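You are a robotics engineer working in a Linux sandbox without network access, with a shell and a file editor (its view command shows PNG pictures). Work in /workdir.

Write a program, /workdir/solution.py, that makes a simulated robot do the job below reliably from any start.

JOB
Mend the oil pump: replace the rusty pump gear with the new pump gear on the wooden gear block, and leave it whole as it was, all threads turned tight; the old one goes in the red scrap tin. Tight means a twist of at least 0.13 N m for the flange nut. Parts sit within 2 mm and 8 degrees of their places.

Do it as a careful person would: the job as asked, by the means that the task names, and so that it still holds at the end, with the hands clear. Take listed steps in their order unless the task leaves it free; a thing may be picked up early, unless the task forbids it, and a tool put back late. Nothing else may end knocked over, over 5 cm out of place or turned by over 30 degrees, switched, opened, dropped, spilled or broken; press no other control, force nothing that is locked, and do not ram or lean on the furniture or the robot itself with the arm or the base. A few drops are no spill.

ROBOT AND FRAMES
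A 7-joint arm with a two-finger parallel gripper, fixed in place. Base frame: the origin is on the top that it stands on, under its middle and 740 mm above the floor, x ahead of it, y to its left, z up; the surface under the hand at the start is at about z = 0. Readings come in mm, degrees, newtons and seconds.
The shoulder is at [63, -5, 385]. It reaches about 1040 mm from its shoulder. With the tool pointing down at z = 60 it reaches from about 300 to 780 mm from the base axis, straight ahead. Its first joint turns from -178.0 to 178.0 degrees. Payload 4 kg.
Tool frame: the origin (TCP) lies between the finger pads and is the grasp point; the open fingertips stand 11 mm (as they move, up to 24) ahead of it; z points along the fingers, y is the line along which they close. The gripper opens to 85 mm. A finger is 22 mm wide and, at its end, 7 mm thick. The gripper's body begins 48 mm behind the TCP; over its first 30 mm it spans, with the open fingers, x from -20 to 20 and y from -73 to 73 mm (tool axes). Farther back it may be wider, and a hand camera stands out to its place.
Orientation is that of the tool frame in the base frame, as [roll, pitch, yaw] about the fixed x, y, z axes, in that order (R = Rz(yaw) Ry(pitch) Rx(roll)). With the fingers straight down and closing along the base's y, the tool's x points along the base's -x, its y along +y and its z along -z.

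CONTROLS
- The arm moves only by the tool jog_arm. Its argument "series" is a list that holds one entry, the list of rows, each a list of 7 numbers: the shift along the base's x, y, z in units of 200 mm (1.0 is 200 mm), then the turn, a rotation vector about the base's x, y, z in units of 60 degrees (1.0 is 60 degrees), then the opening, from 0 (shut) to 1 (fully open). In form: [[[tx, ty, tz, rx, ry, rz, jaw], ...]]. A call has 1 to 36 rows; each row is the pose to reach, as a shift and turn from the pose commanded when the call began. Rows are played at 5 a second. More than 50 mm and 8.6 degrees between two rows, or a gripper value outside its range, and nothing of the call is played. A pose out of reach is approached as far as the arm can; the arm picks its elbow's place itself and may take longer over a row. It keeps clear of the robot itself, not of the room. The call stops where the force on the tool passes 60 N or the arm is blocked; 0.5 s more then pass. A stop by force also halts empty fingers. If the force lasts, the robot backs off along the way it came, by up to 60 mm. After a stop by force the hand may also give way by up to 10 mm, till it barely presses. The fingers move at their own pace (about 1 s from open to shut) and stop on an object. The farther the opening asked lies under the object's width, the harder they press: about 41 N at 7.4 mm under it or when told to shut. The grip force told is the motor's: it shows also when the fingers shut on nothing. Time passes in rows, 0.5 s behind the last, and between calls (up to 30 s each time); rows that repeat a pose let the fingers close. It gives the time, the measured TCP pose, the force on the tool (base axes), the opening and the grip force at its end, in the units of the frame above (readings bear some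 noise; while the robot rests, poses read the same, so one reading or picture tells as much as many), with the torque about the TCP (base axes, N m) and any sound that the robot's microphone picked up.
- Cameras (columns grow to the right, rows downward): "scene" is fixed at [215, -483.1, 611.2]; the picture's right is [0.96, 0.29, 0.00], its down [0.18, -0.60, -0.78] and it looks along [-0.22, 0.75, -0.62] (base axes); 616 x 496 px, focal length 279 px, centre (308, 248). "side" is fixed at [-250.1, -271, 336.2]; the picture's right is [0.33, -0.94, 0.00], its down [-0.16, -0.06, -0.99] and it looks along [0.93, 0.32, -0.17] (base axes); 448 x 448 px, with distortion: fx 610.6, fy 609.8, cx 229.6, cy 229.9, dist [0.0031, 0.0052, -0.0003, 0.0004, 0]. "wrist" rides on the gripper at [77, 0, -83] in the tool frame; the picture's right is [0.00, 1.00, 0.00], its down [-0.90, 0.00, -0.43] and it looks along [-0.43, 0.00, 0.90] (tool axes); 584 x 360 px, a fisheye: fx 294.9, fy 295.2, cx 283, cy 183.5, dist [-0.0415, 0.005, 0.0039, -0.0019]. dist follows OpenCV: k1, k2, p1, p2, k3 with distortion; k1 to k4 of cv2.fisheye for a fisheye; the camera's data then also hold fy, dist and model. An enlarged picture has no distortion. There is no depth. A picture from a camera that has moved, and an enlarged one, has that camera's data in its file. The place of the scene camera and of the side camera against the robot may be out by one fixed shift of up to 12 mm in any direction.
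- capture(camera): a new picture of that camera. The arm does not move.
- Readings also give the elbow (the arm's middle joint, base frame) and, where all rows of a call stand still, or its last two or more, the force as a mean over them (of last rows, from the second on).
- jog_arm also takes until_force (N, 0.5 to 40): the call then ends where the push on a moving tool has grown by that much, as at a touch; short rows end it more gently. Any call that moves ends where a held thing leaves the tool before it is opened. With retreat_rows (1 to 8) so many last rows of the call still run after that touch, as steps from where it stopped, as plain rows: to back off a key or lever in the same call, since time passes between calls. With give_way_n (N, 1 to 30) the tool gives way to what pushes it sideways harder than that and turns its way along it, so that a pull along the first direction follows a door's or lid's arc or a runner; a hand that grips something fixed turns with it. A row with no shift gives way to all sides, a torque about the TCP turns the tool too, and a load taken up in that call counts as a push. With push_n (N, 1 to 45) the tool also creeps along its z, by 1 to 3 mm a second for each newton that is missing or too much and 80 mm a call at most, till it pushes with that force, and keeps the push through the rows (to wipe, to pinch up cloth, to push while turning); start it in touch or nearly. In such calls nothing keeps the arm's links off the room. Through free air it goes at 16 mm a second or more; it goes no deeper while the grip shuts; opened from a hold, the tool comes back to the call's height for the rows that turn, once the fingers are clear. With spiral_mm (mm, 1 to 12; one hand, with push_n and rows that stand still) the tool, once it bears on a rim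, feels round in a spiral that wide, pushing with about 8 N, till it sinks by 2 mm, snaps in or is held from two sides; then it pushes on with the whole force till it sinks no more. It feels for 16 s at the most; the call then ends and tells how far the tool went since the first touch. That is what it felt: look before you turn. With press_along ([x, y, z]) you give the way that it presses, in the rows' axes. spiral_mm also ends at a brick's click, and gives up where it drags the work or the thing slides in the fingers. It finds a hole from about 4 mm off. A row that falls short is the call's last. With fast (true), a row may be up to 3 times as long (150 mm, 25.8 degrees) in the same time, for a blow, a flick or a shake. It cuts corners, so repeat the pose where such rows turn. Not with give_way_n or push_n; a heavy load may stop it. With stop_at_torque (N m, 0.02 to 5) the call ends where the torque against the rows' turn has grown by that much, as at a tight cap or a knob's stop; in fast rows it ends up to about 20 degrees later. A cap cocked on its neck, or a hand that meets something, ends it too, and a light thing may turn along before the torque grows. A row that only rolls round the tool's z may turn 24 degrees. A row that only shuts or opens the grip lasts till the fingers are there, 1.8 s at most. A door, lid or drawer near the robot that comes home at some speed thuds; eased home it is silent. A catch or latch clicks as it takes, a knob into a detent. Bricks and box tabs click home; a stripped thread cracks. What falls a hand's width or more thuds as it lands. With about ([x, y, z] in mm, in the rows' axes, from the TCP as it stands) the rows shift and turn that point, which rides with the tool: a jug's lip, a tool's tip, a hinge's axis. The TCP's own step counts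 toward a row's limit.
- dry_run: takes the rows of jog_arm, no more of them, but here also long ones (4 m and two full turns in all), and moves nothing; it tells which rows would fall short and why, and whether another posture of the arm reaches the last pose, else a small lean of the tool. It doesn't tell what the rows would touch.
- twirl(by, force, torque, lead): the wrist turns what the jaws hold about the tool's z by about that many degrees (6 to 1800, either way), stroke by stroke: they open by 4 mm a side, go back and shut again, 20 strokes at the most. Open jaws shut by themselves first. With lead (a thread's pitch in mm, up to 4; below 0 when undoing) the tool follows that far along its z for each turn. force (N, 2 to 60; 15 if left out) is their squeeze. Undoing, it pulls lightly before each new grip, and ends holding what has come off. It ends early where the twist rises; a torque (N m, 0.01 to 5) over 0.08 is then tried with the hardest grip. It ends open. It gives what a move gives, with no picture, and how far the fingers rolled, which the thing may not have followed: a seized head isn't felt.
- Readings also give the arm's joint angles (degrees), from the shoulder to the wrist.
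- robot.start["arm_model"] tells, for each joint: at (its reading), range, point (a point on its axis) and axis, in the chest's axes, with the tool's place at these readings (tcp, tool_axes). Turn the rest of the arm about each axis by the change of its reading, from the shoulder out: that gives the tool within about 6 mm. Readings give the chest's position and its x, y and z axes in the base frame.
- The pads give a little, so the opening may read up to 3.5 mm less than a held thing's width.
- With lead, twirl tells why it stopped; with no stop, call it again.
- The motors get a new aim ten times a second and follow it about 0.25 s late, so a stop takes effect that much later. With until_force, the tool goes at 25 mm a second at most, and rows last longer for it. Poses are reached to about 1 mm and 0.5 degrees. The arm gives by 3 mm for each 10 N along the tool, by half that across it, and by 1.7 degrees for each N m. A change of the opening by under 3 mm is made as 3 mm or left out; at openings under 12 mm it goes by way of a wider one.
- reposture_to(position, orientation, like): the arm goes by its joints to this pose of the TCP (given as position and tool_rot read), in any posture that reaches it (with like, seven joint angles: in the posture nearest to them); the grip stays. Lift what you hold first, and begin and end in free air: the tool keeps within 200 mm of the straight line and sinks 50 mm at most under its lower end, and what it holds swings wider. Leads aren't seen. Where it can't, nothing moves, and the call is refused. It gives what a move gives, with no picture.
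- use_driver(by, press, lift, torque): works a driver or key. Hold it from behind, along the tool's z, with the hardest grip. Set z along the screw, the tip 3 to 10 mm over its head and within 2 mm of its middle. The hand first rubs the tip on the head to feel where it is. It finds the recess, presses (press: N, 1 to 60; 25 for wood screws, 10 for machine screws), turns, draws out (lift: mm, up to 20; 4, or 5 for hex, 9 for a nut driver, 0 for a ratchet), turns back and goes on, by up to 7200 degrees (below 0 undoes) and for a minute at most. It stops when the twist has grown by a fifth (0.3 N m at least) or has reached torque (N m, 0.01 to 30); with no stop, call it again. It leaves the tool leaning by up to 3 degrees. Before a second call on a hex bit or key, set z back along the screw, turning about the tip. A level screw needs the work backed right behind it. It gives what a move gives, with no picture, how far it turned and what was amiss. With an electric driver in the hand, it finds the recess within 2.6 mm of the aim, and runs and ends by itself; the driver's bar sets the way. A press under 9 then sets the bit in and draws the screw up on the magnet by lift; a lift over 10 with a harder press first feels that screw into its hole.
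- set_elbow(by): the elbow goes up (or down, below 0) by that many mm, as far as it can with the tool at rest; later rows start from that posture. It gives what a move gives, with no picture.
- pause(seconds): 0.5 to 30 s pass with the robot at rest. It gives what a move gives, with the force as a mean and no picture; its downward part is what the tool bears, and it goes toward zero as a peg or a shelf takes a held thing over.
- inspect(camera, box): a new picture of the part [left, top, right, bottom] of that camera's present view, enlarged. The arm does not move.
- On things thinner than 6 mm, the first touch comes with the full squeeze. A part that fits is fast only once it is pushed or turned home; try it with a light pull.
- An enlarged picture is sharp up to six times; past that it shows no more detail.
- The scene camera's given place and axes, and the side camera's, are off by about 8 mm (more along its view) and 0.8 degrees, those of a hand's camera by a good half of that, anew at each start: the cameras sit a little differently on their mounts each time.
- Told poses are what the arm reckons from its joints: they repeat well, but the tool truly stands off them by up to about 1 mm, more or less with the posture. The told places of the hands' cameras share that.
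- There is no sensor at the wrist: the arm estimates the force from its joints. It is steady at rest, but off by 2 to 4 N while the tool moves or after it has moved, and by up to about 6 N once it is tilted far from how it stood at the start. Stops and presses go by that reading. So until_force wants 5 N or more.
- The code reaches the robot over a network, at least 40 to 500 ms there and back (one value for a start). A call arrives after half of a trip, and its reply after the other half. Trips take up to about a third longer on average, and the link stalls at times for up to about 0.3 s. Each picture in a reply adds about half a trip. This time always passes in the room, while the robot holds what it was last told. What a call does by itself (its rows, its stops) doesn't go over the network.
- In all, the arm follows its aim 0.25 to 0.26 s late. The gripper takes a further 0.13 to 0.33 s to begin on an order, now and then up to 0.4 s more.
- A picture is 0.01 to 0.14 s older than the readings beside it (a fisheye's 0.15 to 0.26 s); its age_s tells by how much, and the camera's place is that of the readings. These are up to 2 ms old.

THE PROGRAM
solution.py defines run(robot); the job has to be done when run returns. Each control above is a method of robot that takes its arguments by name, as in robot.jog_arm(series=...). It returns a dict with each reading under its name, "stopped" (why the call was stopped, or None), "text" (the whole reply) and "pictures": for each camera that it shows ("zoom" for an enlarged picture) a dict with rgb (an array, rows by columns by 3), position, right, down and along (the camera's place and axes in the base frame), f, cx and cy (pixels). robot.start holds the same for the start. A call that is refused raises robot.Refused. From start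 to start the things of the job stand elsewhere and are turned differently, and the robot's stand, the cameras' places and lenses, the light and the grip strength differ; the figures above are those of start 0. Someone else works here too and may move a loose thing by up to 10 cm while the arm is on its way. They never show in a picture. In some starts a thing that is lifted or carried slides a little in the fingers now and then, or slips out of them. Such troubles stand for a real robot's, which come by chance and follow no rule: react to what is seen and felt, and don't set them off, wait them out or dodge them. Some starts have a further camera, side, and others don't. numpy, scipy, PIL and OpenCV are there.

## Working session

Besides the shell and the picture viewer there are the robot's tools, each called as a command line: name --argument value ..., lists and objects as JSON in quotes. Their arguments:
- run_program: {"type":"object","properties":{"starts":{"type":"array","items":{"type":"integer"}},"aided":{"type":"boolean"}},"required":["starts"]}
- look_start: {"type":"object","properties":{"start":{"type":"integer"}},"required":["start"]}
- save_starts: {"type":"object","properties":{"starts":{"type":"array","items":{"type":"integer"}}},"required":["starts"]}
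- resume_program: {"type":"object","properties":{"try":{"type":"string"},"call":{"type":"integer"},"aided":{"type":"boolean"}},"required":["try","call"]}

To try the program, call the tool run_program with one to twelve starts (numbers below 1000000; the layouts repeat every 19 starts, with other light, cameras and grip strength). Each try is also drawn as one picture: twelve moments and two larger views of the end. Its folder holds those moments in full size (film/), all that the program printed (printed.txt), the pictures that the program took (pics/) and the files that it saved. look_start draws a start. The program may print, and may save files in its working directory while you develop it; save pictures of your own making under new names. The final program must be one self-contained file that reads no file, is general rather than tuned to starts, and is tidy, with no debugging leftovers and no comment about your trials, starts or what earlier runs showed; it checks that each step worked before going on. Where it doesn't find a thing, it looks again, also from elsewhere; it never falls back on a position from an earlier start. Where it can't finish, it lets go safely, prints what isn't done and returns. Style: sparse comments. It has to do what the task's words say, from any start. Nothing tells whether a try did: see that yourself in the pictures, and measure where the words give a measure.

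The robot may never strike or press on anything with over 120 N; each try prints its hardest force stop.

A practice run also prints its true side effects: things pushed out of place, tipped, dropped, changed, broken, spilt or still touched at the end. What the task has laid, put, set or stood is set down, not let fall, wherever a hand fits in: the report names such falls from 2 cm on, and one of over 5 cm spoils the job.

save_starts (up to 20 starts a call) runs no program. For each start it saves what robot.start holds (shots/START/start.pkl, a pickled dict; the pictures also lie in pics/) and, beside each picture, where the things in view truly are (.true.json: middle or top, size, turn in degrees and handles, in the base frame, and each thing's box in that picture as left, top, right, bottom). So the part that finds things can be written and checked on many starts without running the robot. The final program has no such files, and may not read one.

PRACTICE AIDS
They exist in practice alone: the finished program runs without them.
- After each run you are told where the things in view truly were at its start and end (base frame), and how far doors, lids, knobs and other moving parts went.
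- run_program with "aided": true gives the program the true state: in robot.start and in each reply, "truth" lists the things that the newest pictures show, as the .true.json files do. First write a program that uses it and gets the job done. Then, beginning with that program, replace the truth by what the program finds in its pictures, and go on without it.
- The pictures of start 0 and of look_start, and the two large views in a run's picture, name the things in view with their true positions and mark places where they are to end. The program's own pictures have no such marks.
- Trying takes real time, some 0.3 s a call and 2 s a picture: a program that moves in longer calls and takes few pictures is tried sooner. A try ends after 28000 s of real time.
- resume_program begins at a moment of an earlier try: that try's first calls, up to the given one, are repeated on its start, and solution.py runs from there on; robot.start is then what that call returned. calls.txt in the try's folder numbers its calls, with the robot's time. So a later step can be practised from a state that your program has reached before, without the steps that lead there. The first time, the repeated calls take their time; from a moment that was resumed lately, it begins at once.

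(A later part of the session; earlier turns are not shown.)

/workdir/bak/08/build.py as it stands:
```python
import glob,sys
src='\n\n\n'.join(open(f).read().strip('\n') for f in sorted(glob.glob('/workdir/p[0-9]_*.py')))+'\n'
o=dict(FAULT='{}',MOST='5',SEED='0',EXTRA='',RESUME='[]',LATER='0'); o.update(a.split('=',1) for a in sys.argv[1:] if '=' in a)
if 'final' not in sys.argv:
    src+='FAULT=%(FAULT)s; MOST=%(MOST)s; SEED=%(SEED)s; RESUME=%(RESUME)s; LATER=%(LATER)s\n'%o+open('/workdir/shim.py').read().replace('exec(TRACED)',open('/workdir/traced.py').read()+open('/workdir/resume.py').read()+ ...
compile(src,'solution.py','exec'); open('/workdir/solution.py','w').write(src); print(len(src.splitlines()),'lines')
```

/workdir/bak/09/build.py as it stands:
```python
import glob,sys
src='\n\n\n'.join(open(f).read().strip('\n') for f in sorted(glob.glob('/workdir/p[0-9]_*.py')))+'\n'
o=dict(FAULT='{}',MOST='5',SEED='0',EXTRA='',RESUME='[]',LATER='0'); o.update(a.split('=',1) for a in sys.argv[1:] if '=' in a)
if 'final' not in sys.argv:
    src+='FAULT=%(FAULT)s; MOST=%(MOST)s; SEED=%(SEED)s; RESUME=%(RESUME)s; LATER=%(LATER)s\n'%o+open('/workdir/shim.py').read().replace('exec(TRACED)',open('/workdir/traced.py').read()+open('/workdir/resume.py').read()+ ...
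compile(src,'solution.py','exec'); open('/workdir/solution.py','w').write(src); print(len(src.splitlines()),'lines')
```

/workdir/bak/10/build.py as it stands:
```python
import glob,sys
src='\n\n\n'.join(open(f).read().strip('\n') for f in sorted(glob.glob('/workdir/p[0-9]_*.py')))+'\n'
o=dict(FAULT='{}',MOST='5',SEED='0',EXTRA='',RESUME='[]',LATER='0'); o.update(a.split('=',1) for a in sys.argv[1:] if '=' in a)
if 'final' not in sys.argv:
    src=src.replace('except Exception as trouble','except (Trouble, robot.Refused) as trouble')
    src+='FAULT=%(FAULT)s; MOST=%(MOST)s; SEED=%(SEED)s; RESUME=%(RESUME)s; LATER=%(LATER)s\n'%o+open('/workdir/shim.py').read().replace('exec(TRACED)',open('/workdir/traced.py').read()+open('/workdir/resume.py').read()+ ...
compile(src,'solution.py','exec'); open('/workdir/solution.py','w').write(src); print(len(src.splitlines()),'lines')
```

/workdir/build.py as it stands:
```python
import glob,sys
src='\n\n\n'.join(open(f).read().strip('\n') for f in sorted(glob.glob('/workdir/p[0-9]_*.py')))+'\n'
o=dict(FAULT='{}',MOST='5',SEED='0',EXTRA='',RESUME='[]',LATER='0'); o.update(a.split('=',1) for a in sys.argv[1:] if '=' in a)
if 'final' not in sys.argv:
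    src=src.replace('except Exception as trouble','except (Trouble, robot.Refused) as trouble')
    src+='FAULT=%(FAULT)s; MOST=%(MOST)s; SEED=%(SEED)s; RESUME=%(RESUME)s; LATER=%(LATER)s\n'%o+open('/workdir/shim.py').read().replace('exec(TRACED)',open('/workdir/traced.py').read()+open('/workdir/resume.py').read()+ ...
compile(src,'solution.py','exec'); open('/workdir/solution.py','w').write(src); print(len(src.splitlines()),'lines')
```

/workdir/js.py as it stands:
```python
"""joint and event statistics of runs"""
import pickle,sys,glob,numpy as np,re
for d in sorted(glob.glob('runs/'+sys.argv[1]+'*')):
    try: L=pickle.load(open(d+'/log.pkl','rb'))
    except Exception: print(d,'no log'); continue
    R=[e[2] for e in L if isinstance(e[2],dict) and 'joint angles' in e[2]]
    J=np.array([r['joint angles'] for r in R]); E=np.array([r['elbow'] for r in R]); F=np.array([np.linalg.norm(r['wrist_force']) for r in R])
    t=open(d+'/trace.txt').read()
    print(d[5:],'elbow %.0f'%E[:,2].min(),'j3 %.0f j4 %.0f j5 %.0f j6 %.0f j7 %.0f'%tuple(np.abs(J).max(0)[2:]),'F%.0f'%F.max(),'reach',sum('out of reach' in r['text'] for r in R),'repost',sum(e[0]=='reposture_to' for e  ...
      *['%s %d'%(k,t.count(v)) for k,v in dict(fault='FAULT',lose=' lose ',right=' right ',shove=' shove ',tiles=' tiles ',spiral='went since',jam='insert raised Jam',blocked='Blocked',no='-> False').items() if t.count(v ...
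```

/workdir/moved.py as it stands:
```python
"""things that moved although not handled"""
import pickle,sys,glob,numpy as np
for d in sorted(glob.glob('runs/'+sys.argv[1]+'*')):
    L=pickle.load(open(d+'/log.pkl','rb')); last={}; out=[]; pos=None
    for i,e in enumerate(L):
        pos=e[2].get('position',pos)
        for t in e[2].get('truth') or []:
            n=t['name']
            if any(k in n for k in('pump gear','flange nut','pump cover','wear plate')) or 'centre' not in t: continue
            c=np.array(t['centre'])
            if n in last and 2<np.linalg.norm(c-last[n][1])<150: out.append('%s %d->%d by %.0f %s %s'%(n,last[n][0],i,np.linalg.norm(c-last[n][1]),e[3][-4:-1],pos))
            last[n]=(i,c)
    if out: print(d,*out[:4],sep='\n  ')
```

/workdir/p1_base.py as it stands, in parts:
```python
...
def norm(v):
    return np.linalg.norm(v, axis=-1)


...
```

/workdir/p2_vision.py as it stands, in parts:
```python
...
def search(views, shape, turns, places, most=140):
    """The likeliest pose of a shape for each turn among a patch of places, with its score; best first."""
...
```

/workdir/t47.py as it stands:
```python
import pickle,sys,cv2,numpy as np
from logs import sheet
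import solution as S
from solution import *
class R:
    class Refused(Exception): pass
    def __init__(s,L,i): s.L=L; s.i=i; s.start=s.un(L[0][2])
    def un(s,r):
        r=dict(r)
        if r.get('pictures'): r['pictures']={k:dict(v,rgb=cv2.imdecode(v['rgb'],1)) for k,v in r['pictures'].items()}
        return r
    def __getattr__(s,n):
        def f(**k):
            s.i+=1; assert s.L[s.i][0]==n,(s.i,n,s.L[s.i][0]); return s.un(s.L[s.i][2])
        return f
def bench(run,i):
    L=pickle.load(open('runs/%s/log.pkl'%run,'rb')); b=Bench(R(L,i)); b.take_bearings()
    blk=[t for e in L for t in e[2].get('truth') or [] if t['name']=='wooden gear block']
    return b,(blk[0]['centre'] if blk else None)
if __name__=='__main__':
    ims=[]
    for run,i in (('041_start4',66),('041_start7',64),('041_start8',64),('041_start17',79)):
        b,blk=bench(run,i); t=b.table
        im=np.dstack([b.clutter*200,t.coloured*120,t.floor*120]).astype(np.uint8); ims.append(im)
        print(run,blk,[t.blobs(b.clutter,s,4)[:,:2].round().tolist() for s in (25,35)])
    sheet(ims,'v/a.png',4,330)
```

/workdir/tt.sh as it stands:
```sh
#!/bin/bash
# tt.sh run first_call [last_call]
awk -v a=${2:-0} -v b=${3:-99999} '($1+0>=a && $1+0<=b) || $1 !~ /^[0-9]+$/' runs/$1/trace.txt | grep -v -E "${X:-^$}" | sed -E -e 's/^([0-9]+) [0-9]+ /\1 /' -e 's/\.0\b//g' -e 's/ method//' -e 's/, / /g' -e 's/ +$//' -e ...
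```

```bash
cd /workdir && python js.py 043; python moved.py 043; for d in runs/043_*; do grep -h twirl $d/trace.txt | sed -E 's/.*twirl (.{28}).*(fingers rolled.{6}).*strokes., ([0-9]+).*/\1 \2 \3/' | tr '\n' ';'; echo; done; python build.py final; cat > t49.py <<'E'
from t47 import *
import glob,sys
A=S.agreement; notes=[]
def ag(v,s,p):
    r=A(v,s,p)
    if sys._getframe(1).f_code.co_name in('find_pump','take_bearings'): notes.append(round(float(r),2))
    return r
S.agreement=ag
jobs=[(d[5:],0) for d in sorted(glob.glob('runs/043_*')+glob.glob('runs/038_*')+glob.glob('runs/032_*'))]
for run,i in jobs[int(sys.argv[1])::2]:
    notes.clear()
    try: b,blk=bench(run,i)
    except AssertionError as e: print(run,'replay differs',e); continue
    t=b.table
    tex,tints,seen=map(np.array,zip(*map(t.mosaic,t.looks)))
    tints-=np.median(tints[seen&t.floor][::50],axis=0); n=norm(tints)
    wood=ndimage.binary_erosion(b.clutter&t.coloured,iterations=8); fl=ndimage.binary_erosion(t.floor,iterations=25)
    print(run,notes,'wood p5/p50',np.percentile(n[seen&wood],[5,50]).round(2),'floor p99',np.percentile(n[seen&fl],[99]).round(2),'floor area',t.floor.sum()//1000,'mount',b.eye.mount.p.round(1),flush=True)
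E
(python t49.py 0 > v/g0.txt & python t49.py 1 > v/g1.txt; wait); cat v/g0.txt v/g1.txt | sort -r
```

```text
043_start121 elbow 475 j3 58 j4 117 j5 60 j6 91 j7 119 F8 reach 0 repost 0 tiles 2
043_start124 elbow 608 j3 43 j4 135 j5 63 j6 70 j7 89 F6 reach 0 repost 0 tiles 2
043_start125 elbow 587 j3 67 j4 145 j5 89 j6 70 j7 126 F8 reach 0 repost 0 tiles 3
043_start126 elbow 604 j3 57 j4 136 j5 77 j6 72 j7 116 F6 reach 0 repost 0 tiles 3
043_start127 elbow 473 j3 56 j4 101 j5 56 j6 91 j7 136 F6 reach 0 repost 0 lose 2 right 2 tiles 3 no 1
043_start128 elbow 489 j3 67 j4 124 j5 69 j6 85 j7 139 F6 reach 0 repost 0 tiles 1
043_start129 elbow 389 j3 67 j4 121 j5 70 j6 77 j7 84 F6 reach 0 repost 0 lose 1 right 2 tiles 3
043_start130 elbow 472 j3 67 j4 118 j5 68 j6 85 j7 141 F5 reach 0 repost 0 tiles 2
the twist at the wrist rose  fingers rolled', 540 6;the twist at the wrist rose  fingers rolled', 535 6;
the twist at the wrist rose  fingers rolled', 359 5;the twist at the wrist rose  fingers rolled', 364 4;
the twist at the wrist rose  fingers rolled', 353 5;the twist at the wrist rose  fingers rolled', 356 5;
the twist at the wrist rose  fingers rolled', 359 5;the twist at the wrist rose  fingers rolled', 359 5;
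the twist at the wrist rose  fingers rolled', 376 4;the twist at the wrist rose  fingers rolled', 556 5;
None  [685.5, -239.0, 102.7] fingers rolled', 481 8;the twist at the wrist rose  fingers rolled', 2.0 2;the twist at the wrist rose  fingers rolled', 421 8;
the twist at the wrist rose  fingers rolled', 355 5;the twist at the wrist rose  fingers rolled', 554 6;
the twist at the wrist rose  fingers rolled', 370 5;the twist at the wrist rose  fingers rolled', 364 5;
1810 lines
043_start130 [0.75, 0.69] wood p5/p50 [0.18 0.22] floor p99 [0.03] floor area 275 mount [   0.4  -35.8 -112.1]
043_start129 [0.71, 0.68] wood p5/p50 [0.19 0.23] floor p99 [0.07] floor area 315 mount [  -5.1  -33.3 -103.2]
043_start128 [0.72, 0.72] wood p5/p50 [0.18 0.21] floor p99 [0.05] floor area 220 mount [   1.6  -34.  -104.6]
043_start127 [0.76, 0.73] wood p5/p50 [0.19 0.23] floor p99 [0.04] floor area 295 mount [   0.9  -35.4 -106.5]
043_start126 [0.72, 0.66] wood p5/p50 [0.17 0.23] floor p99 [0.03] floor area 298 mount [   0.7  -34.5 -116.1]
043_start125 [0.69, 0.65] wood p5/p50 [0.16 0.23] floor p99 [0.03] floor area 294 mount [   0.5  -30.8 -106.8]
043_start124 [0.72, 0.7] wood p5/p50 [0.16 0.23] floor p99 [0.03] floor area 267 mount [  -2.7  -38.3 -103.2]
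043_start121 [0.76, 0.73] wood p5/p50 [0.18 0.22] floor p99 [0.06] floor area 263 mount [  -3.1  -37.9 -107.2]
038_start107 [0.69, 0.65] wood p5/p50 [0.17 0.23] floor p99 [0.03] floor area 304 mount [   6.4  -33.7 -116.4]
038_start106 [0.72, 0.7] wood p5/p50 [0.16 0.23] floor p99 [0.03] floor area 287 mount [   2.1  -33.  -109. ]
038_start105 [0.71, 0.69] wood p5/p50 [0.16 0.23] floor p99 [0.03] floor area 267 mount [-1.000e-01 -3.820e+01 -1.057e+02]
038_start104 [0.71, 0.71] wood p5/p50 [0.19 0.22] floor p99 [0.06] floor area 287 mount [  -2.9  -35.4 -110.3]
038_start103 [0.19, 0.65, 0.66] wood p5/p50 [0.17 0.24] floor p99 [0.03] floor area 277 mount [   0.4  -29.4 -104.9]
038_start102 [0.73, 0.68] wood p5/p50 [0.18 0.23] floor p99 [0.06] floor area 277 mount [   3.6  -31.5 -104.8]
038_start101 [0.79, 0.72] wood p5/p50 [0.17 0.22] floor p99 [0.05] floor area 236 mount [   4.3  -32.7 -105.1]
038_start100 [0.75, 0.68] wood p5/p50 [0.18 0.22] floor p99 [0.05] floor area 240 mount [  -3.4  -33.3 -109. ]
032_start87 [0.67, 0.65] wood p5/p50 [0.16 0.23] floor p99 [0.03] floor area 291 mount [   0.8  -28.1 -104.4]
032_start86 [0.73, 0.69] wood p5/p50 [0.15 0.23] floor p99 [0.03] floor area 267 mount [  -1.4  -34.6 -115.6]
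032_start85 [0.75, 0.72] wood p5/p50 [0.19 0.22] floor p99 [0.05] floor area 267 mount [  -4.7  -30.8 -107. ]
032_start84 [0.67, 0.64] wood p5/p50 [0.18 0.24] floor p99 [0.03] floor area 294 mount [  -0.6  -38.1 -116.5]
032_start83 [0.73, 0.69] wood p5/p50 [0.19 0.23] floor p99 [0.06] floor area 285 mount [  -3.8  -30.5 -106.6]
032_start82 [0.72, 0.71] wood p5/p50 [0.17 0.22] floor p99 [0.06] floor area 229 mount [   3.3  -35.6 -107.5]
032_start81 [0.8, 0.74] wood p5/p50 [0.17 0.22] floor p99 [0.05] floor area 251 mount [  4.9 -38.2 -96.6]
032_start80 [0.75, 0.7] wood p5/p50 [0.19 0.22] floor p99 [0.09] floor area 199 mount [  -2.6  -31.8 -100.2]
```

```bash
cd /workdir && cat > t50.py <<'E'
import glob,re,sys
for d in sorted(sum([glob.glob('runs/%s_start*/trace.txt'%p) for p in sys.argv[1:]],[])):
    o=[];cur=None
    for l in open(d):
        if 'do_up_nut flange' in l: cur=[]; o.append(cur)
        m=re.search(r'read_nut True P\(\S+ \S+ (\S+) y(\S+) l',l)
        if m and cur is not None: cur.append((float(m.group(1)),float(m.group(2))))
    print(d[5:-10],[(round(c[0][0]-c[-1][0],1),round((c[0][1]-c[-1][1]+15)%60-15)) for c in o if len(c)>1])
E
python t50.py 038 043; ./tt.sh 043_start128 255 | cut -c1-170
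```

```text
038_start100 [(9.2, 22), (8.8, 22)]
038_start101 [(8.6, 20), (8.9, 22)]
038_start102 [(8.8, 22), (9.3, 21)]
038_start103 [(8.6, 18), (8.3, 21)]
038_start104 [(8.2, 22), (9.3, 22)]
038_start105 [(7.6, 19), (9.0, 21)]
038_start106 [(8.4, 16), (8.6, 18)]
038_start107 [(8.3, 18), (9.0, 21)]
043_start121 [(9.3, 21), (9.5, 20)]
043_start124 [(8.5, 19), (8.7, 21)]
043_start125 [(7.7, 19), (8.9, 17)]
043_start126 [(8.9, 20), (8.6, 21)]
043_start127 [(8.8, 21), (9.2, 21)]
043_start128 [(8.8, 18), (9.7, 22)]
043_start129 [(8.7, 20), (8.5, 20)]
043_start130 [(9.6, 22), (9.2, 22)]
264  ! twirl None  [685.5 -239 102.7] w26.5 [('fingers rolled' 481) ('strokes' 8)]
268  read_nut True P(686.1 -239.7 76.2 y32.8 l0)  0.60
271  ! twirl the twist at the wrist rose to the torque asked for  [686.1 -240.1 103.9] w26.5 [('fingers rolled' 2) ('strokes' 2)]
275  read_nut True P(686.1 -239.7 75.9 y33.6 l0)  0.51
275 do_up_nut flange nut
275  transfer flange nut
276  choose_grip T(520.1 -109.7 28.2 y-29 l0) True w17 o32
278  confirm True P(520.8 -109.8 -0 y1.9 l0)  0.68
281  straighten flange nut
281  insert P(574.1 -239.7 85 y-9.7 l0) 12 3
283  check_hold [-0.7 -0.2 28.8] lean 0.28 yaw -29.89 0.68 0.65 0.65
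285  ! touch  [574.8 -240.1 113.9] w16.7
289  read_nut True P(574.1 -239.7 85.2 y51.6 l0)  0.67
321  ! twirl the twist at the wrist rose to the torque asked for  [574.1 -239.2 102.6] w26.5 [('fingers rolled' 421) ('strokes' 8)]
325  read_nut True P(574.1 -239.7 75.5 y29.4 l0)  0.54
```

```bash
cd /workdir; python build.py
```

```text
1943 lines
```

run_program --starts '[131,132,133,134,135,136,137,138]' --aided false

```text
start 131: the program ran to its end; ended at 847 s after 410 calls; force stops 0; side effects: none; picture: runs/044_start131/film.png
truly, at the start (base frame, mm): pump gear middle [372.0, 85.0, 28.0], turned 130.0 degrees; brass wear plate middle [270.0, 240.0, 55.0], turned 0.0 degrees; pump cover middle [270.0, 240.0, 69.0], turned 0.0 degrees; flange nut middle [214.0, 240.0, 82.0], turned 0.0 degrees; flange nut middle [326.0, 240.0, 82.0], turned 0.0 degrees; scrap top [414.0, 343.0, 4.0], turned -13.0 degrees; black lock washer middle [560.0, 275.0, 19.0], turned 143.0 degrees; wooden gear block middle [440.0, 210.0, 13.0], turned 0.0 degrees; distance sleeve middle [560.0, 190.0, 15.0], turned 110.0 degrees; red scrap tin middle [414.0, 343.0, 18.0], turned -13.0 degrees; needle bearing middle [645.0, 275.0, 22.0], turned 11.0 degrees; yellow-ringed gear middle [645.0, 190.0, 18.0], turned 99.0 degrees; left gear board middle [645.0, 275.0, 9.0], turned 0.0 degrees; red-ringed gear middle [645.0, 360.0, 22.0], turned 22.0 degrees; grooved shift sleeve middle [730.0, 275.0, 21.0], turned 55.0 degrees; brass synchro ring middle [730.0, 190.0, 20.0], turned 33.0 degrees
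truly, at the end (base frame, mm): pump gear middle [288.0, 240.0, 42.0], turned 19.0 degrees; brass wear plate middle [270.0, 240.0, 55.0], turned 0.0 degrees; pump cover middle [270.0, 240.0, 69.0], turned 0.0 degrees; flange nut middle [214.0, 240.0, 82.0], turned 149.0 degrees; flange nut middle [326.0, 240.0, 82.0], turned 157.0 degrees; rusty pump gear middle [413.0, 344.0, 32.0], turned 16.0 degrees; scrap top [414.0, 343.0, 4.0], turned -13.0 degrees; ribbed wooden rest middle [60.0, 275.0, 8.0], turned 0.0 degrees; red scrap tin middle [414.0, 343.0, 18.0], turned -13.0 degrees; wooden gear block middle [440.0, 210.0, 13.0], turned 0.0 degrees; oil pump leaflet middle [280.0, 542.0, 133.0], turned -4.0 degrees; black lock washer middle [560.0, 275.0, 19.0], turned 143.0 degrees; distance sleeve middle [560.0, 190.0, 15.0], turned 110.0 degrees
The pump is mended.

start 132: the program ran to its end; ended at 823 s after 362 calls; force stops 0; side effects: none; picture: runs/044_start132/film.png
truly, at the start (base frame, mm): pump gear middle [297.0, 55.0, 28.0], turned 136.0 degrees; brass wear plate middle [270.0, 190.0, 55.0], turned 0.0 degrees; pump cover middle [270.0, 190.0, 69.0], turned 0.0 degrees; flange nut middle [214.0, 190.0, 82.0], turned 0.0 degrees; flange nut middle [326.0, 190.0, 82.0], turned 0.0 degrees; scrap top [435.0, 290.0, 4.0], turned 0.0 degrees; distance sleeve middle [560.0, 140.0, 15.0], turned 110.0 degrees; yellow-ringed gear middle [645.0, 140.0, 18.0], turned 99.0 degrees; wooden gear block middle [440.0, 160.0, 13.0], turned 0.0 degrees; brass synchro ring middle [730.0, 140.0, 20.0], turned 33.0 degrees; black lock washer middle [560.0, 225.0, 19.0], turned 143.0 degrees; needle bearing middle [645.0, 225.0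, 22.0], turned 11.0 degrees; left gear board middle [645.0, 225.0, 9.0], turned 0.0 degrees; grooved shift sleeve middle [730.0, 225.0, 21.0], turned 55.0 degrees
truly, at the end (base frame, mm): pump gear middle [288.0, 190.0, 42.0], turned 127.0 degrees; brass wear plate middle [270.0, 189.0, 55.0], turned 0.0 degrees; pump cover middle [270.0, 190.0, 69.0], turned 0.0 degrees; flange nut middle [214.0, 190.0, 82.0], turned 145.0 degrees; flange nut middle [326.0, 190.0, 82.0], turned 152.0 degrees; rusty pump gear middle [436.0, 290.0, 32.0], turned 16.0 degrees; scrap top [435.0, 290.0, 4.0], turned 0.0 degrees; oil pump leaflet middle [238.0, 458.0, 133.0], turned 1.0 degrees; ribbed wooden rest middle [60.0, 225.0, 8.0], turned 0.0 degrees; wooden gear block middle [440.0, 160.0, 13.0], turned 0.0 degrees; red scrap tin middle [435.0, 290.0, 18.0], turned 0.0 degrees; black lock washer middle [560.0, 225.0, 19.0], turned 143.0 degrees; distance sleeve middle [560.0, 140.0, 15.0], turned 110.0 degrees
The pump cover slipped from the fingers.
The pump is mended.

start 133: the program ran to its end; ended at 865 s after 375 calls; force stops 0; side effects: none; picture: runs/044_start133/film.png
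truly, at the start (base frame, mm): pump gear middle [325.0, 103.0, 28.0], turned 9.0 degrees; brass wear plate middle [474.0, 134.0, 55.0], turned -135.0 degrees; pump cover middle [474.0, 134.0, 69.0], turned -135.0 degrees; flange nut middle [513.0, 174.0, 82.0], turned -135.0 degrees; flange nut middle [434.0, 95.0, 82.0], turned -135.0 degrees; scrap top [512.0, 3.0, 4.0], turned -141.0 degrees; ribbed wooden rest middle [647.0, 258.0, 8.0], turned -135.0 degrees; red scrap tin middle [512.0, 3.0, 18.0], turned -141.0 degrees; wooden gear block middle [332.0, 35.0, 13.0], turned -135.0 degrees
truly, at the end (base frame, mm): pump gear middle [461.0, 122.0, 42.0], turned 27.0 degrees; brass wear plate middle [474.0, 134.0, 55.0], turned -135.0 degrees; pump cover middle [474.0, 134.0, 69.0], turned -135.0 degrees; flange nut middle [513.0, 174.0, 82.0], turned 14.0 degrees; flange nut middle [434.0, 95.0, 82.0], turned 147.0 degrees; rusty pump gear middle [512.0, 3.0, 32.0], turned -134.0 degrees; scrap top [512.0, 3.0, 4.0], turned -141.0 degrees; wooden gear block middle [332.0, 35.0, 13.0], turned -135.0 degrees; red scrap tin middle [512.0, 3.0, 18.0], turned -141.0 degrees; black lock washer middle [293.0, -96.0, 19.0], turned 8.0 degrees; distance sleeve middle [233.0, -35.0, 15.0], turned -25.0 degrees; oil pump leaflet middle [617.0, -171.0, 133.0], turned -136.0 degrees; ribbed wooden rest middle [647.0, 258.0, 8.0], turned -135.0 degrees; needle bearing middle [233.0, -156.0, 22.0], turned -124.0 degrees; yellow-ringed gear middle [173.0, -95.0, 18.0], turned -36.0 degrees; left gear board middle [233.0, -156.0, 9.0], turned -135.0 degrees
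The flange nut slipped from the fingers.
The wear plate slipped from the fingers.
The pump is mended.

start 134: the program ran to its end; ended at 936 s after 398 calls; force stops 0; side effects: none; picture: runs/044_start134/film.png
truly, at the start (base frame, mm): pump gear middle [129.0, 494.0, 28.0], turned 63.0 degrees; brass wear plate middle [240.0, 630.0, 55.0], turned -90.0 degrees; pump cover middle [240.0, 630.0, 69.0], turned -90.0 degrees; flange nut middle [240.0, 686.0, 82.0], turned -90.0 degrees; flange nut middle [240.0, 574.0, 82.0], turned -90.0 degrees; scrap top [348.0, 471.0, 4.0], turned -91.0 degrees; wooden gear block middle [210.0, 460.0, 13.0], turned -90.0 degrees; distance sleeve middle [190.0, 340.0, 15.0], turned 20.0 degrees; yellow-ringed gear middle [190.0, 255.0, 18.0], turned 9.0 degrees
truly, at the end (base frame, mm): pump gear middle [240.0, 612.0, 42.0], turned 72.0 degrees; brass wear plate middle [240.0, 630.0, 55.0], turned -90.0 degrees; pump cover middle [240.0, 629.0, 69.0], turned -90.0 degrees; flange nut middle [240.0, 686.0, 82.0], turned 61.0 degrees; flange nut middle [240.0, 574.0, 82.0], turned 15.0 degrees; rusty pump gear middle [348.0, 470.0, 32.0], turned -88.0 degrees; scrap top [348.0, 471.0, 4.0], turned -91.0 degrees; wooden gear block middle [210.0, 460.0, 13.0], turned -90.0 degrees; red scrap tin middle [348.0, 471.0, 18.0], turned -91.0 degrees; oil pump leaflet middle [523.0, 584.0, 133.0], turned -90.0 degrees; black lock washer middle [275.0, 340.0, 19.0], turned 53.0 degrees; distance sleeve middle [190.0, 340.0, 15.0], turned 20.0 degrees; ribbed wooden rest middle [275.0, 840.0, 8.0], turned -90.0 degrees; needle bearing middle [275.0, 255.0, 22.0], turned -79.0 degrees; yellow-ringed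 gear middle [190.0, 255.0, 18.0], turned 9.0 degrees; left gear board middle [275.0, 255.0, 9.0], turned -90.0 degrees
The flange nut slipped from the fingers.
The pump is mended.

start 135: the program ran to its end; ended at 749 s after 334 calls; force stops 0; side effects: none; picture: runs/044_start135/film.png
truly, at the start (base frame, mm): pump gear middle [428.0, 302.0, 28.0], turned -159.0 degrees; brass wear plate middle [615.0, 276.0, 55.0], turned -135.0 degrees; pump cover middle [615.0, 276.0, 69.0], turned -135.0 degrees; flange nut middle [655.0, 315.0, 82.0], turned -135.0 degrees; flange nut middle [576.0, 236.0, 82.0], turned -135.0 degrees; scrap top [557.0, 104.0, 4.0], turned 40.0 degrees
truly, at the end (base frame, mm): pump gear middle [603.0, 263.0, 42.0], turned -153.0 degrees; brass wear plate middle [616.0, 276.0, 55.0], turned -135.0 degrees; pump cover middle [615.0, 276.0, 69.0], turned -135.0 degrees; flange nut middle [655.0, 315.0, 82.0], turned 19.0 degrees; flange nut middle [576.0, 236.0, 82.0], turned 20.0 degrees; rusty pump gear middle [558.0, 103.0, 32.0], turned -132.0 degrees; scrap top [557.0, 104.0, 4.0], turned 40.0 degrees; wooden gear block middle [474.0, 177.0, 13.0], turned -135.0 degrees; red scrap tin middle [557.0, 104.0, 18.0], turned 40.0 degrees; black lock washer middle [435.0, 46.0, 19.0], turned 8.0 degrees; distance sleeve middle [375.0, 106.0, 15.0], turned -25.0 degrees; oil pump leaflet middle [871.0, 124.0, 133.0], turned -146.0 degrees; ribbed wooden rest middle [789.0, 399.0, 8.0], turned -135.0 degrees; needle bearing middle [375.0, -14.0, 22.0], turned -124.0 degrees; yellow-ringed gear middle [315.0, 46.0, 18.0], turned -36.0 degrees; left gear board middle [375.0, -14.0, 9.0], turned -135.0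 degrees
The pump is mended.

start 136: the program ran to its end; ended at 785 s after 366 calls; force stops 0; side effects: none; picture: runs/044_start136/film.png
truly, at the start (base frame, mm): pump gear middle [224.0, 397.0, 20.0], turned -38.0 degrees; brass wear plate middle [92.0, 361.0, 55.0], turned 45.0 degrees; pump cover middle [92.0, 361.0, 69.0], turned 45.0 degrees; flange nut middle [52.0, 321.0, 82.0], turned 45.0 degrees; flange nut middle [131.0, 400.0, 82.0], turned 45.0 degrees; scrap top [158.0, 538.0, 4.0], turned 46.0 degrees; wooden gear block middle [285.0, 449.0, 13.0], turned 39.0 degrees; distance sleeve middle [332.0, 530.0, 15.0], turned 155.0 degrees; yellow-ringed gear middle [392.0, 591.0, 18.0], turned 144.0 degrees
truly, at the end (base frame, mm): pump gear middle [105.0, 373.0, 42.0], turned -45.0 degrees; brass wear plate middle [92.0, 360.0, 55.0], turned 45.0 degrees; pump cover middle [92.0, 361.0, 69.0], turned 45.0 degrees; flange nut middle [52.0, 321.0, 82.0], turned -161.0 degrees; flange nut middle [131.0, 400.0, 82.0], turned -167.0 degrees; rusty pump gear middle [159.0, 539.0, 32.0], turned 59.0 degrees; scrap top [158.0, 538.0, 4.0], turned 46.0 degrees; ribbed wooden rest middle [-81.0, 237.0, 8.0], turned 45.0 degrees; red scrap tin middle [158.0, 538.0, 18.0], turned 46.0 degrees; oil pump leaflet middle [-83.0, 598.0, 133.0], turned 49.0 degrees; wooden gear block middle [285.0, 449.0, 13.0], turned 39.0 degrees; black lock washer middle [272.0, 590.0, 19.0], turned -172.0 degrees; distance sleeve middle [332.0, 530.0, 15.0], turned 155.0 degrees
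The pump is mended.

start 137: the program ran to its end; ended at 1127 s after 465 calls; force stops 0; side effects: none; picture: runs/044_start137/film.png
truly, at the start (base frame, mm): pump gear middle [354.0, 558.0, 28.0], turned 17.0 degrees; brass wear plate middle [240.0, 530.0, 55.0], turned -90.0 degrees; pump cover middle [240.0, 530.0, 69.0], turned -90.0 degrees; flange nut middle [240.0, 586.0, 82.0], turned -90.0 degrees; flange nut middle [240.0, 474.0, 82.0], turned -90.0 degrees; scrap top [365.0, 428.0, 4.0], turned -91.0 degrees; oil pump leaflet middle [537.0, 470.0, 133.0], turned -93.0 degrees; red scrap tin middle [365.0, 428.0, 18.0], turned -91.0 degrees; black lock washer middle [275.0, 240.0, 19.0], turned 53.0 degrees; red-ringed gear middle [360.0, 155.0, 22.0], turned -68.0 degrees; wooden gear block middle [210.0, 360.0, 13.0], turned -90.0 degrees; needle bearing middle [275.0, 155.0, 22.0], turned -79.0 degrees; distance sleeve middle [190.0, 240.0, 15.0], turned 20.0 degrees; left gear board middle [275.0, 155.0, 9.0], turned -90.0 degrees; mainshaft nut middle [360.0, 70.0, 16.0], turned -90.0 degrees; yellow-ringed gear middle [190.0, 155.0, 18.0], turned 9.0 degrees
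truly, at the end (base frame, mm): pump gear middle [240.0, 513.0, 42.0], turned 143.0 degrees; brass wear plate middle [240.0, 531.0, 55.0], turned -90.0 degrees; pump cover middle [240.0, 530.0, 69.0], turned -90.0 degrees; flange nut middle [240.0, 586.0, 82.0], turned 48.0 degrees; flange nut middle [240.0, 474.0, 82.0], turned 57.0 degrees; rusty pump gear middle [366.0, 428.0, 32.0], turned -88.0 degrees; scrap top [365.0, 428.0, 4.0], turned -91.0 degrees; wooden gear block middle [210.0, 360.0, 13.0], turned -90.0 degrees; red scrap tin middle [365.0, 428.0, 18.0], turned -91.0 degrees; black lock washer middle [275.0, 240.0, 19.0], turned 53.0 degrees; distance sleeve middle [190.0, 240.0, 15.0], turned 20.0 degrees; oil pump leaflet middle [537.0, 470.0, 133.0], turned -93.0 degrees; ribbed wooden rest middle [275.0, 740.0, 8.0], turned -90.0 degrees; needle bearing middle [275.0, 155.0, 22.0], turned -79.0 degrees; yellow-ringed gear middle [190.0, 155.0, 18.0], turned 9.0 degrees; left gear board middle [275.0, 155.0, 9.0], turned -90.0 degrees
The new gear slipped from the fingers.
The new gear slipped from the fingers.
The pump is mended.

start 138: the program ran to its end; ended at 776 s after 319 calls; force stops 0; side effects: none; picture: runs/044_start138/film.png
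truly, at the start (base frame, mm): pump gear middle [509.0, 281.0, 28.0], turned -51.0 degrees; brass wear plate middle [545.0, 205.0, 55.0], turned -135.0 degrees; pump cover middle [545.0, 205.0, 69.0], turned -135.0 degrees; flange nut middle [584.0, 245.0, 82.0], turned -135.0 degrees; flange nut middle [505.0, 165.0, 82.0], turned -135.0 degrees; scrap top [484.0, 23.0, 4.0], turned -136.0 degrees; red-ringed gear middle [364.0, -145.0, 22.0], turned -113.0 degrees; red scrap tin middle [484.0, 23.0, 18.0], turned -136.0 degrees; black lock washer middle [364.0, -25.0, 19.0], turned 8.0 degrees; needle bearing middle [304.0, -85.0, 22.0], turned -124.0 degrees; mainshaft nut middle [304.0, -205.0, 16.0], turned -135.0 degrees; left gear board middle [304.0, -85.0, 9.0], turned -135.0 degrees; mainshaft leaflet middle [345.0, -416.0, 133.0], turned -135.0 degrees; grooved shift sleeve middle [244.0, -145.0, 21.0], turned -80.0 degrees; wooden gear block middle [403.0, 106.0, 13.0], turned -135.0 degrees; distance sleeve middle [304.0, 35.0, 15.0], turned -25.0 degrees
truly, at the end (base frame, mm): pump gear middle [532.0, 192.0, 42.0], turned -46.0 degrees; brass wear plate middle [545.0, 205.0, 55.0], turned -135.0 degrees; pump cover middle [545.0, 205.0, 69.0], turned -135.0 degrees; flange nut middle [584.0, 245.0, 82.0], turned 16.0 degrees; flange nut middle [505.0, 165.0, 82.0], turned 16.0 degrees; rusty pump gear middle [484.0, 23.0, 32.0], turned -136.0 degrees; scrap top [484.0, 23.0, 4.0], turned -136.0 degrees; wooden gear block middle [403.0, 106.0, 13.0], turned -135.0 degrees; red scrap tin middle [484.0, 23.0, 18.0], turned -136.0 degrees; black lock washer middle [364.0, -25.0, 19.0], turned 8.0 degrees; distance sleeve middle [304.0, 35.0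, 15.0], turned -25.0 degrees; ribbed wooden rest middle [718.0, 329.0, 8.0], turned -135.0 degrees; oil pump leaflet middle [826.0, 61.0, 133.0], turned -138.0 degrees; needle bearing middle [304.0, -85.0, 22.0], turned -124.0 degrees; yellow-ringed gear middle [244.0, -25.0, 18.0], turned -36.0 degrees; left gear board middle [304.0, -85.0, 9.0], turned -135.0 degrees
The pump is mended.
```

```bash
cd /workdir; python js.py 044; python moved.py 044; python t50.py 044; ./tt.sh 044_start137 225 375 | grep -v -E "confirm|check_hold|straighten" | cut -c1-170; echo; ./tt.sh 044_start131 150 330 | grep -E "hunt|examine|raised|right|drag|tiles|spiral|None" | cut -c1-170
```

```text
044_start131 elbow 509 j3 77 j4 138 j5 138 j6 81 j7 142 F6 reach 0 repost 1 right 2 tiles 4
044_start132 elbow 604 j3 63 j4 145 j5 88 j6 72 j7 149 F9 reach 0 repost 0 lose 1 tiles 3
044_start133 elbow 556 j3 39 j4 138 j5 49 j6 94 j7 138 F15 reach 0 repost 0 lose 2 tiles 1 spiral 4 jam 1
044_start134 elbow 436 j3 60 j4 126 j5 62 j6 94 j7 108 F10 reach 0 repost 0 lose 1 right 2 tiles 3
044_start135 elbow 472 j3 67 j4 125 j5 69 j6 88 j7 104 F9 reach 0 repost 0 tiles 2
044_start136 elbow 571 j3 65 j4 142 j5 73 j6 74 j7 137 F5 reach 0 repost 0 right 2 tiles 2
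044_start137 elbow 403 j3 67 j4 138 j5 70 j6 78 j7 131 F8 reach 0 repost 0 lose 2 right 4 tiles 3 spiral 4 jam 1
044_start138 elbow 507 j3 56 j4 120 j5 70 j6 73 j7 140 F5 reach 0 repost 0 tiles 1
044_start131 [(8.3, 17), (7.9, 21)]
044_start132 [(8.8, 18), (8.4, 21)]
044_start133 [(8.9, 20), (10.0, 20)]
044_start134 [(8.7, 23), (9.5, 21)]
044_start135 [(8.9, 17), (9.5, 18)]
044_start136 [(8.3, 16), (8.8, 13)]
044_start137 [(8.8, 20), (9.3, 21)]
044_start138 [(8.8, 19), (9.1, 16)]
228  examine P(124.4 528.4 22.6 y-52.8 l53) True P(124.4 528.3 21.7 y11.2 l53)  0.43
229  choose_grip T(130.1 498.2 47.8 y100 l45) False w12 o27
234  right new gear
236  ! the held thing left the tool  [130.5 497.1 97.3] w0.0
236  set_down raised Slipped()
236  right raised Slipped()
236  lose new gear
238  hunt new gear [125.4 527.2 22.1]
242  examine P(125.4 527.2 22.1 y9.3 l53) True P(124.3 519.8 21.9 y-52.2 l53)  0.48
243  choose_grip T(127.9 489.5 48 y97 l45) False w12 o27
248  right new gear
252  ! touch  [130.9 509.3 69.2] w12.7
254  set_down P(129.8 510.2 28 y161.9 l0) 60 -> True
254  hunt new gear [129.8 510.2 28]
258  examine P(129.8 510.2 28 y161.9 l0) True P(129.1 510.5 28 y160.6 l0)  0.48
259  choose_grip T(129.1 510.5 65.3 y89 l0) True w13 o28
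264  insert P(239.8 512.2 42 y179.6 l0) 44 2
265  ! the held thing left the tool  [235.9 512 145.7] w0.0
265  insert raised Slipped()
265  lose new gear
267  hunt new gear [235.8 512 73]
271  examine P(235.8 512 73 y178.8 l0) False P(235.8 512 73 y178.8 l0)  0.20
286  tiles [235.8 512 73] 220.00
286  guesses 5 60 0.41 P(118.9 571.2 23.4 y6 l53) 0.20 P(14.5 543.1 25.9 y-153.6 l44) 0.18 P(352.6 363 42.6 y-58.1 l52) 0.41
290  examine P(118.9 571.2 23.4 y6 l53) True P(117.9 571.1 21.4 y5.2 l53)  0.43
291  choose_grip T(116.9 571.5 48.8 y158 l45) False w29 o44
296  right new gear
301  ! touch  [152 517.9 44] w34.4
303  set_down P(129.8 520.2 28 y-168.8 l0) 60 -> True
303  hunt new gear [129.8 520.2 28]
307  examine P(129.8 520.2 28 y-168.8 l0) True P(128.5 520.1 28 y-167.4 l0)  0.48
308  choose_grip T(128.5 520.1 65.3 y85 l0) True w13 o28
313  insert P(239.8 512.2 42 y-144.4 l0) 44 2
317  ! touch  [239.9 512.1 79.4] w12.7
321 read_gears P(239.9 548.2 42 y16.1 l0) 0.74 -0.02 P(239.8 512.2 42 y-0.6 l0) 0.71 -0.02 0.74 0.71
321 transfer wear plate
322  choose_grip T(99.8 660.2 20.8 y60 l0) True w56 o71
327  insert P(239.8 530.2 54.5 y89.8 l0) 46.00 1.50
331  ! touch  [240.4 530.3 73.4] w56.1
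337 examine P(239.8 530.2 54.5 y89.8 l0) True P(240.4 530.6 54.8 y89.6 l1)  0.76
337 transfer pump cover
338  choose_grip T(49.8 500.2 23.8 y90 l0) True w56 o71
343  insert P(239.8 530.2 57 y89.8 l0) 41.00 1.50
347  ! touch  [240.4 530.5 98.7] w56.1
351  ! touch  [240.1 531.3 80.6] w56.1
357 examine P(239.8 530.2 57 y89.8 l0) True P(240 530.2 56.9 y89.7 l1)  0.78
357 do_up_nut flange nut
357  transfer flange nut
358  choose_grip T(119.8 580.2 28.2 y61 l0) True w17 o32
360  hunt flange nut [119.8 580.2 0]
364  examine P(119.8 580.2 0 y30.6 l0) True P(120.2 598.3 0 y19.5 l0)  0.69
365  choose_grip T(120.2 598.3 28.2 y110 l0) True w17 o32
370  insert P(240 586.2 85 y8.7 l0) 12 3

198  hunt new gear [371.6 85.4 28.2]
202  examine P(371.6 85.4 28.2 y22.5 l1) True P(371.7 85.2 28 y21.9 l0)  0.48
205  hunt new gear [371.6 85.4 28.2]
209  examine P(371.7 85.2 28 y21.9 l0) False P(371.7 85.2 28 y21.9 l0)  0.06
224  tiles [371.6 85.4 28.2] 220.00
228  examine P(410.9 141.9 21 y145.1 l90) True P(411.1 142.6 20.2 y145 l90)  0.56
234  right new gear
240  hunt new gear [590.2 89.7 22]
244  examine P(590.2 89.7 22 y172.3 l53) True P(591.3 89.4 22.3 y176.7 l53)  0.42
250  right new gear
256  hunt new gear [590.2 89.7 28]
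263  examine P(590.2 89.7 28 y53.6 l0) True P(590 88.9 28 y52.4 l0)  0.49
293 examine P(270.2 239.7 54.5 y-0.1 l0) True P(269.9 240.1 55.3 y-0 l1)  0.77
309 examine P(270.2 239.7 57 y-0.1 l0) True P(270.3 240.2 57.4 y-0.1 l1)  0.81
```

```bash
cd /workdir && python build.py 'FAULT={"Nut":.3,"Gear":.3,"Lid":.25}' MOST=4 SEED=11
```

```text
1943 lines
```

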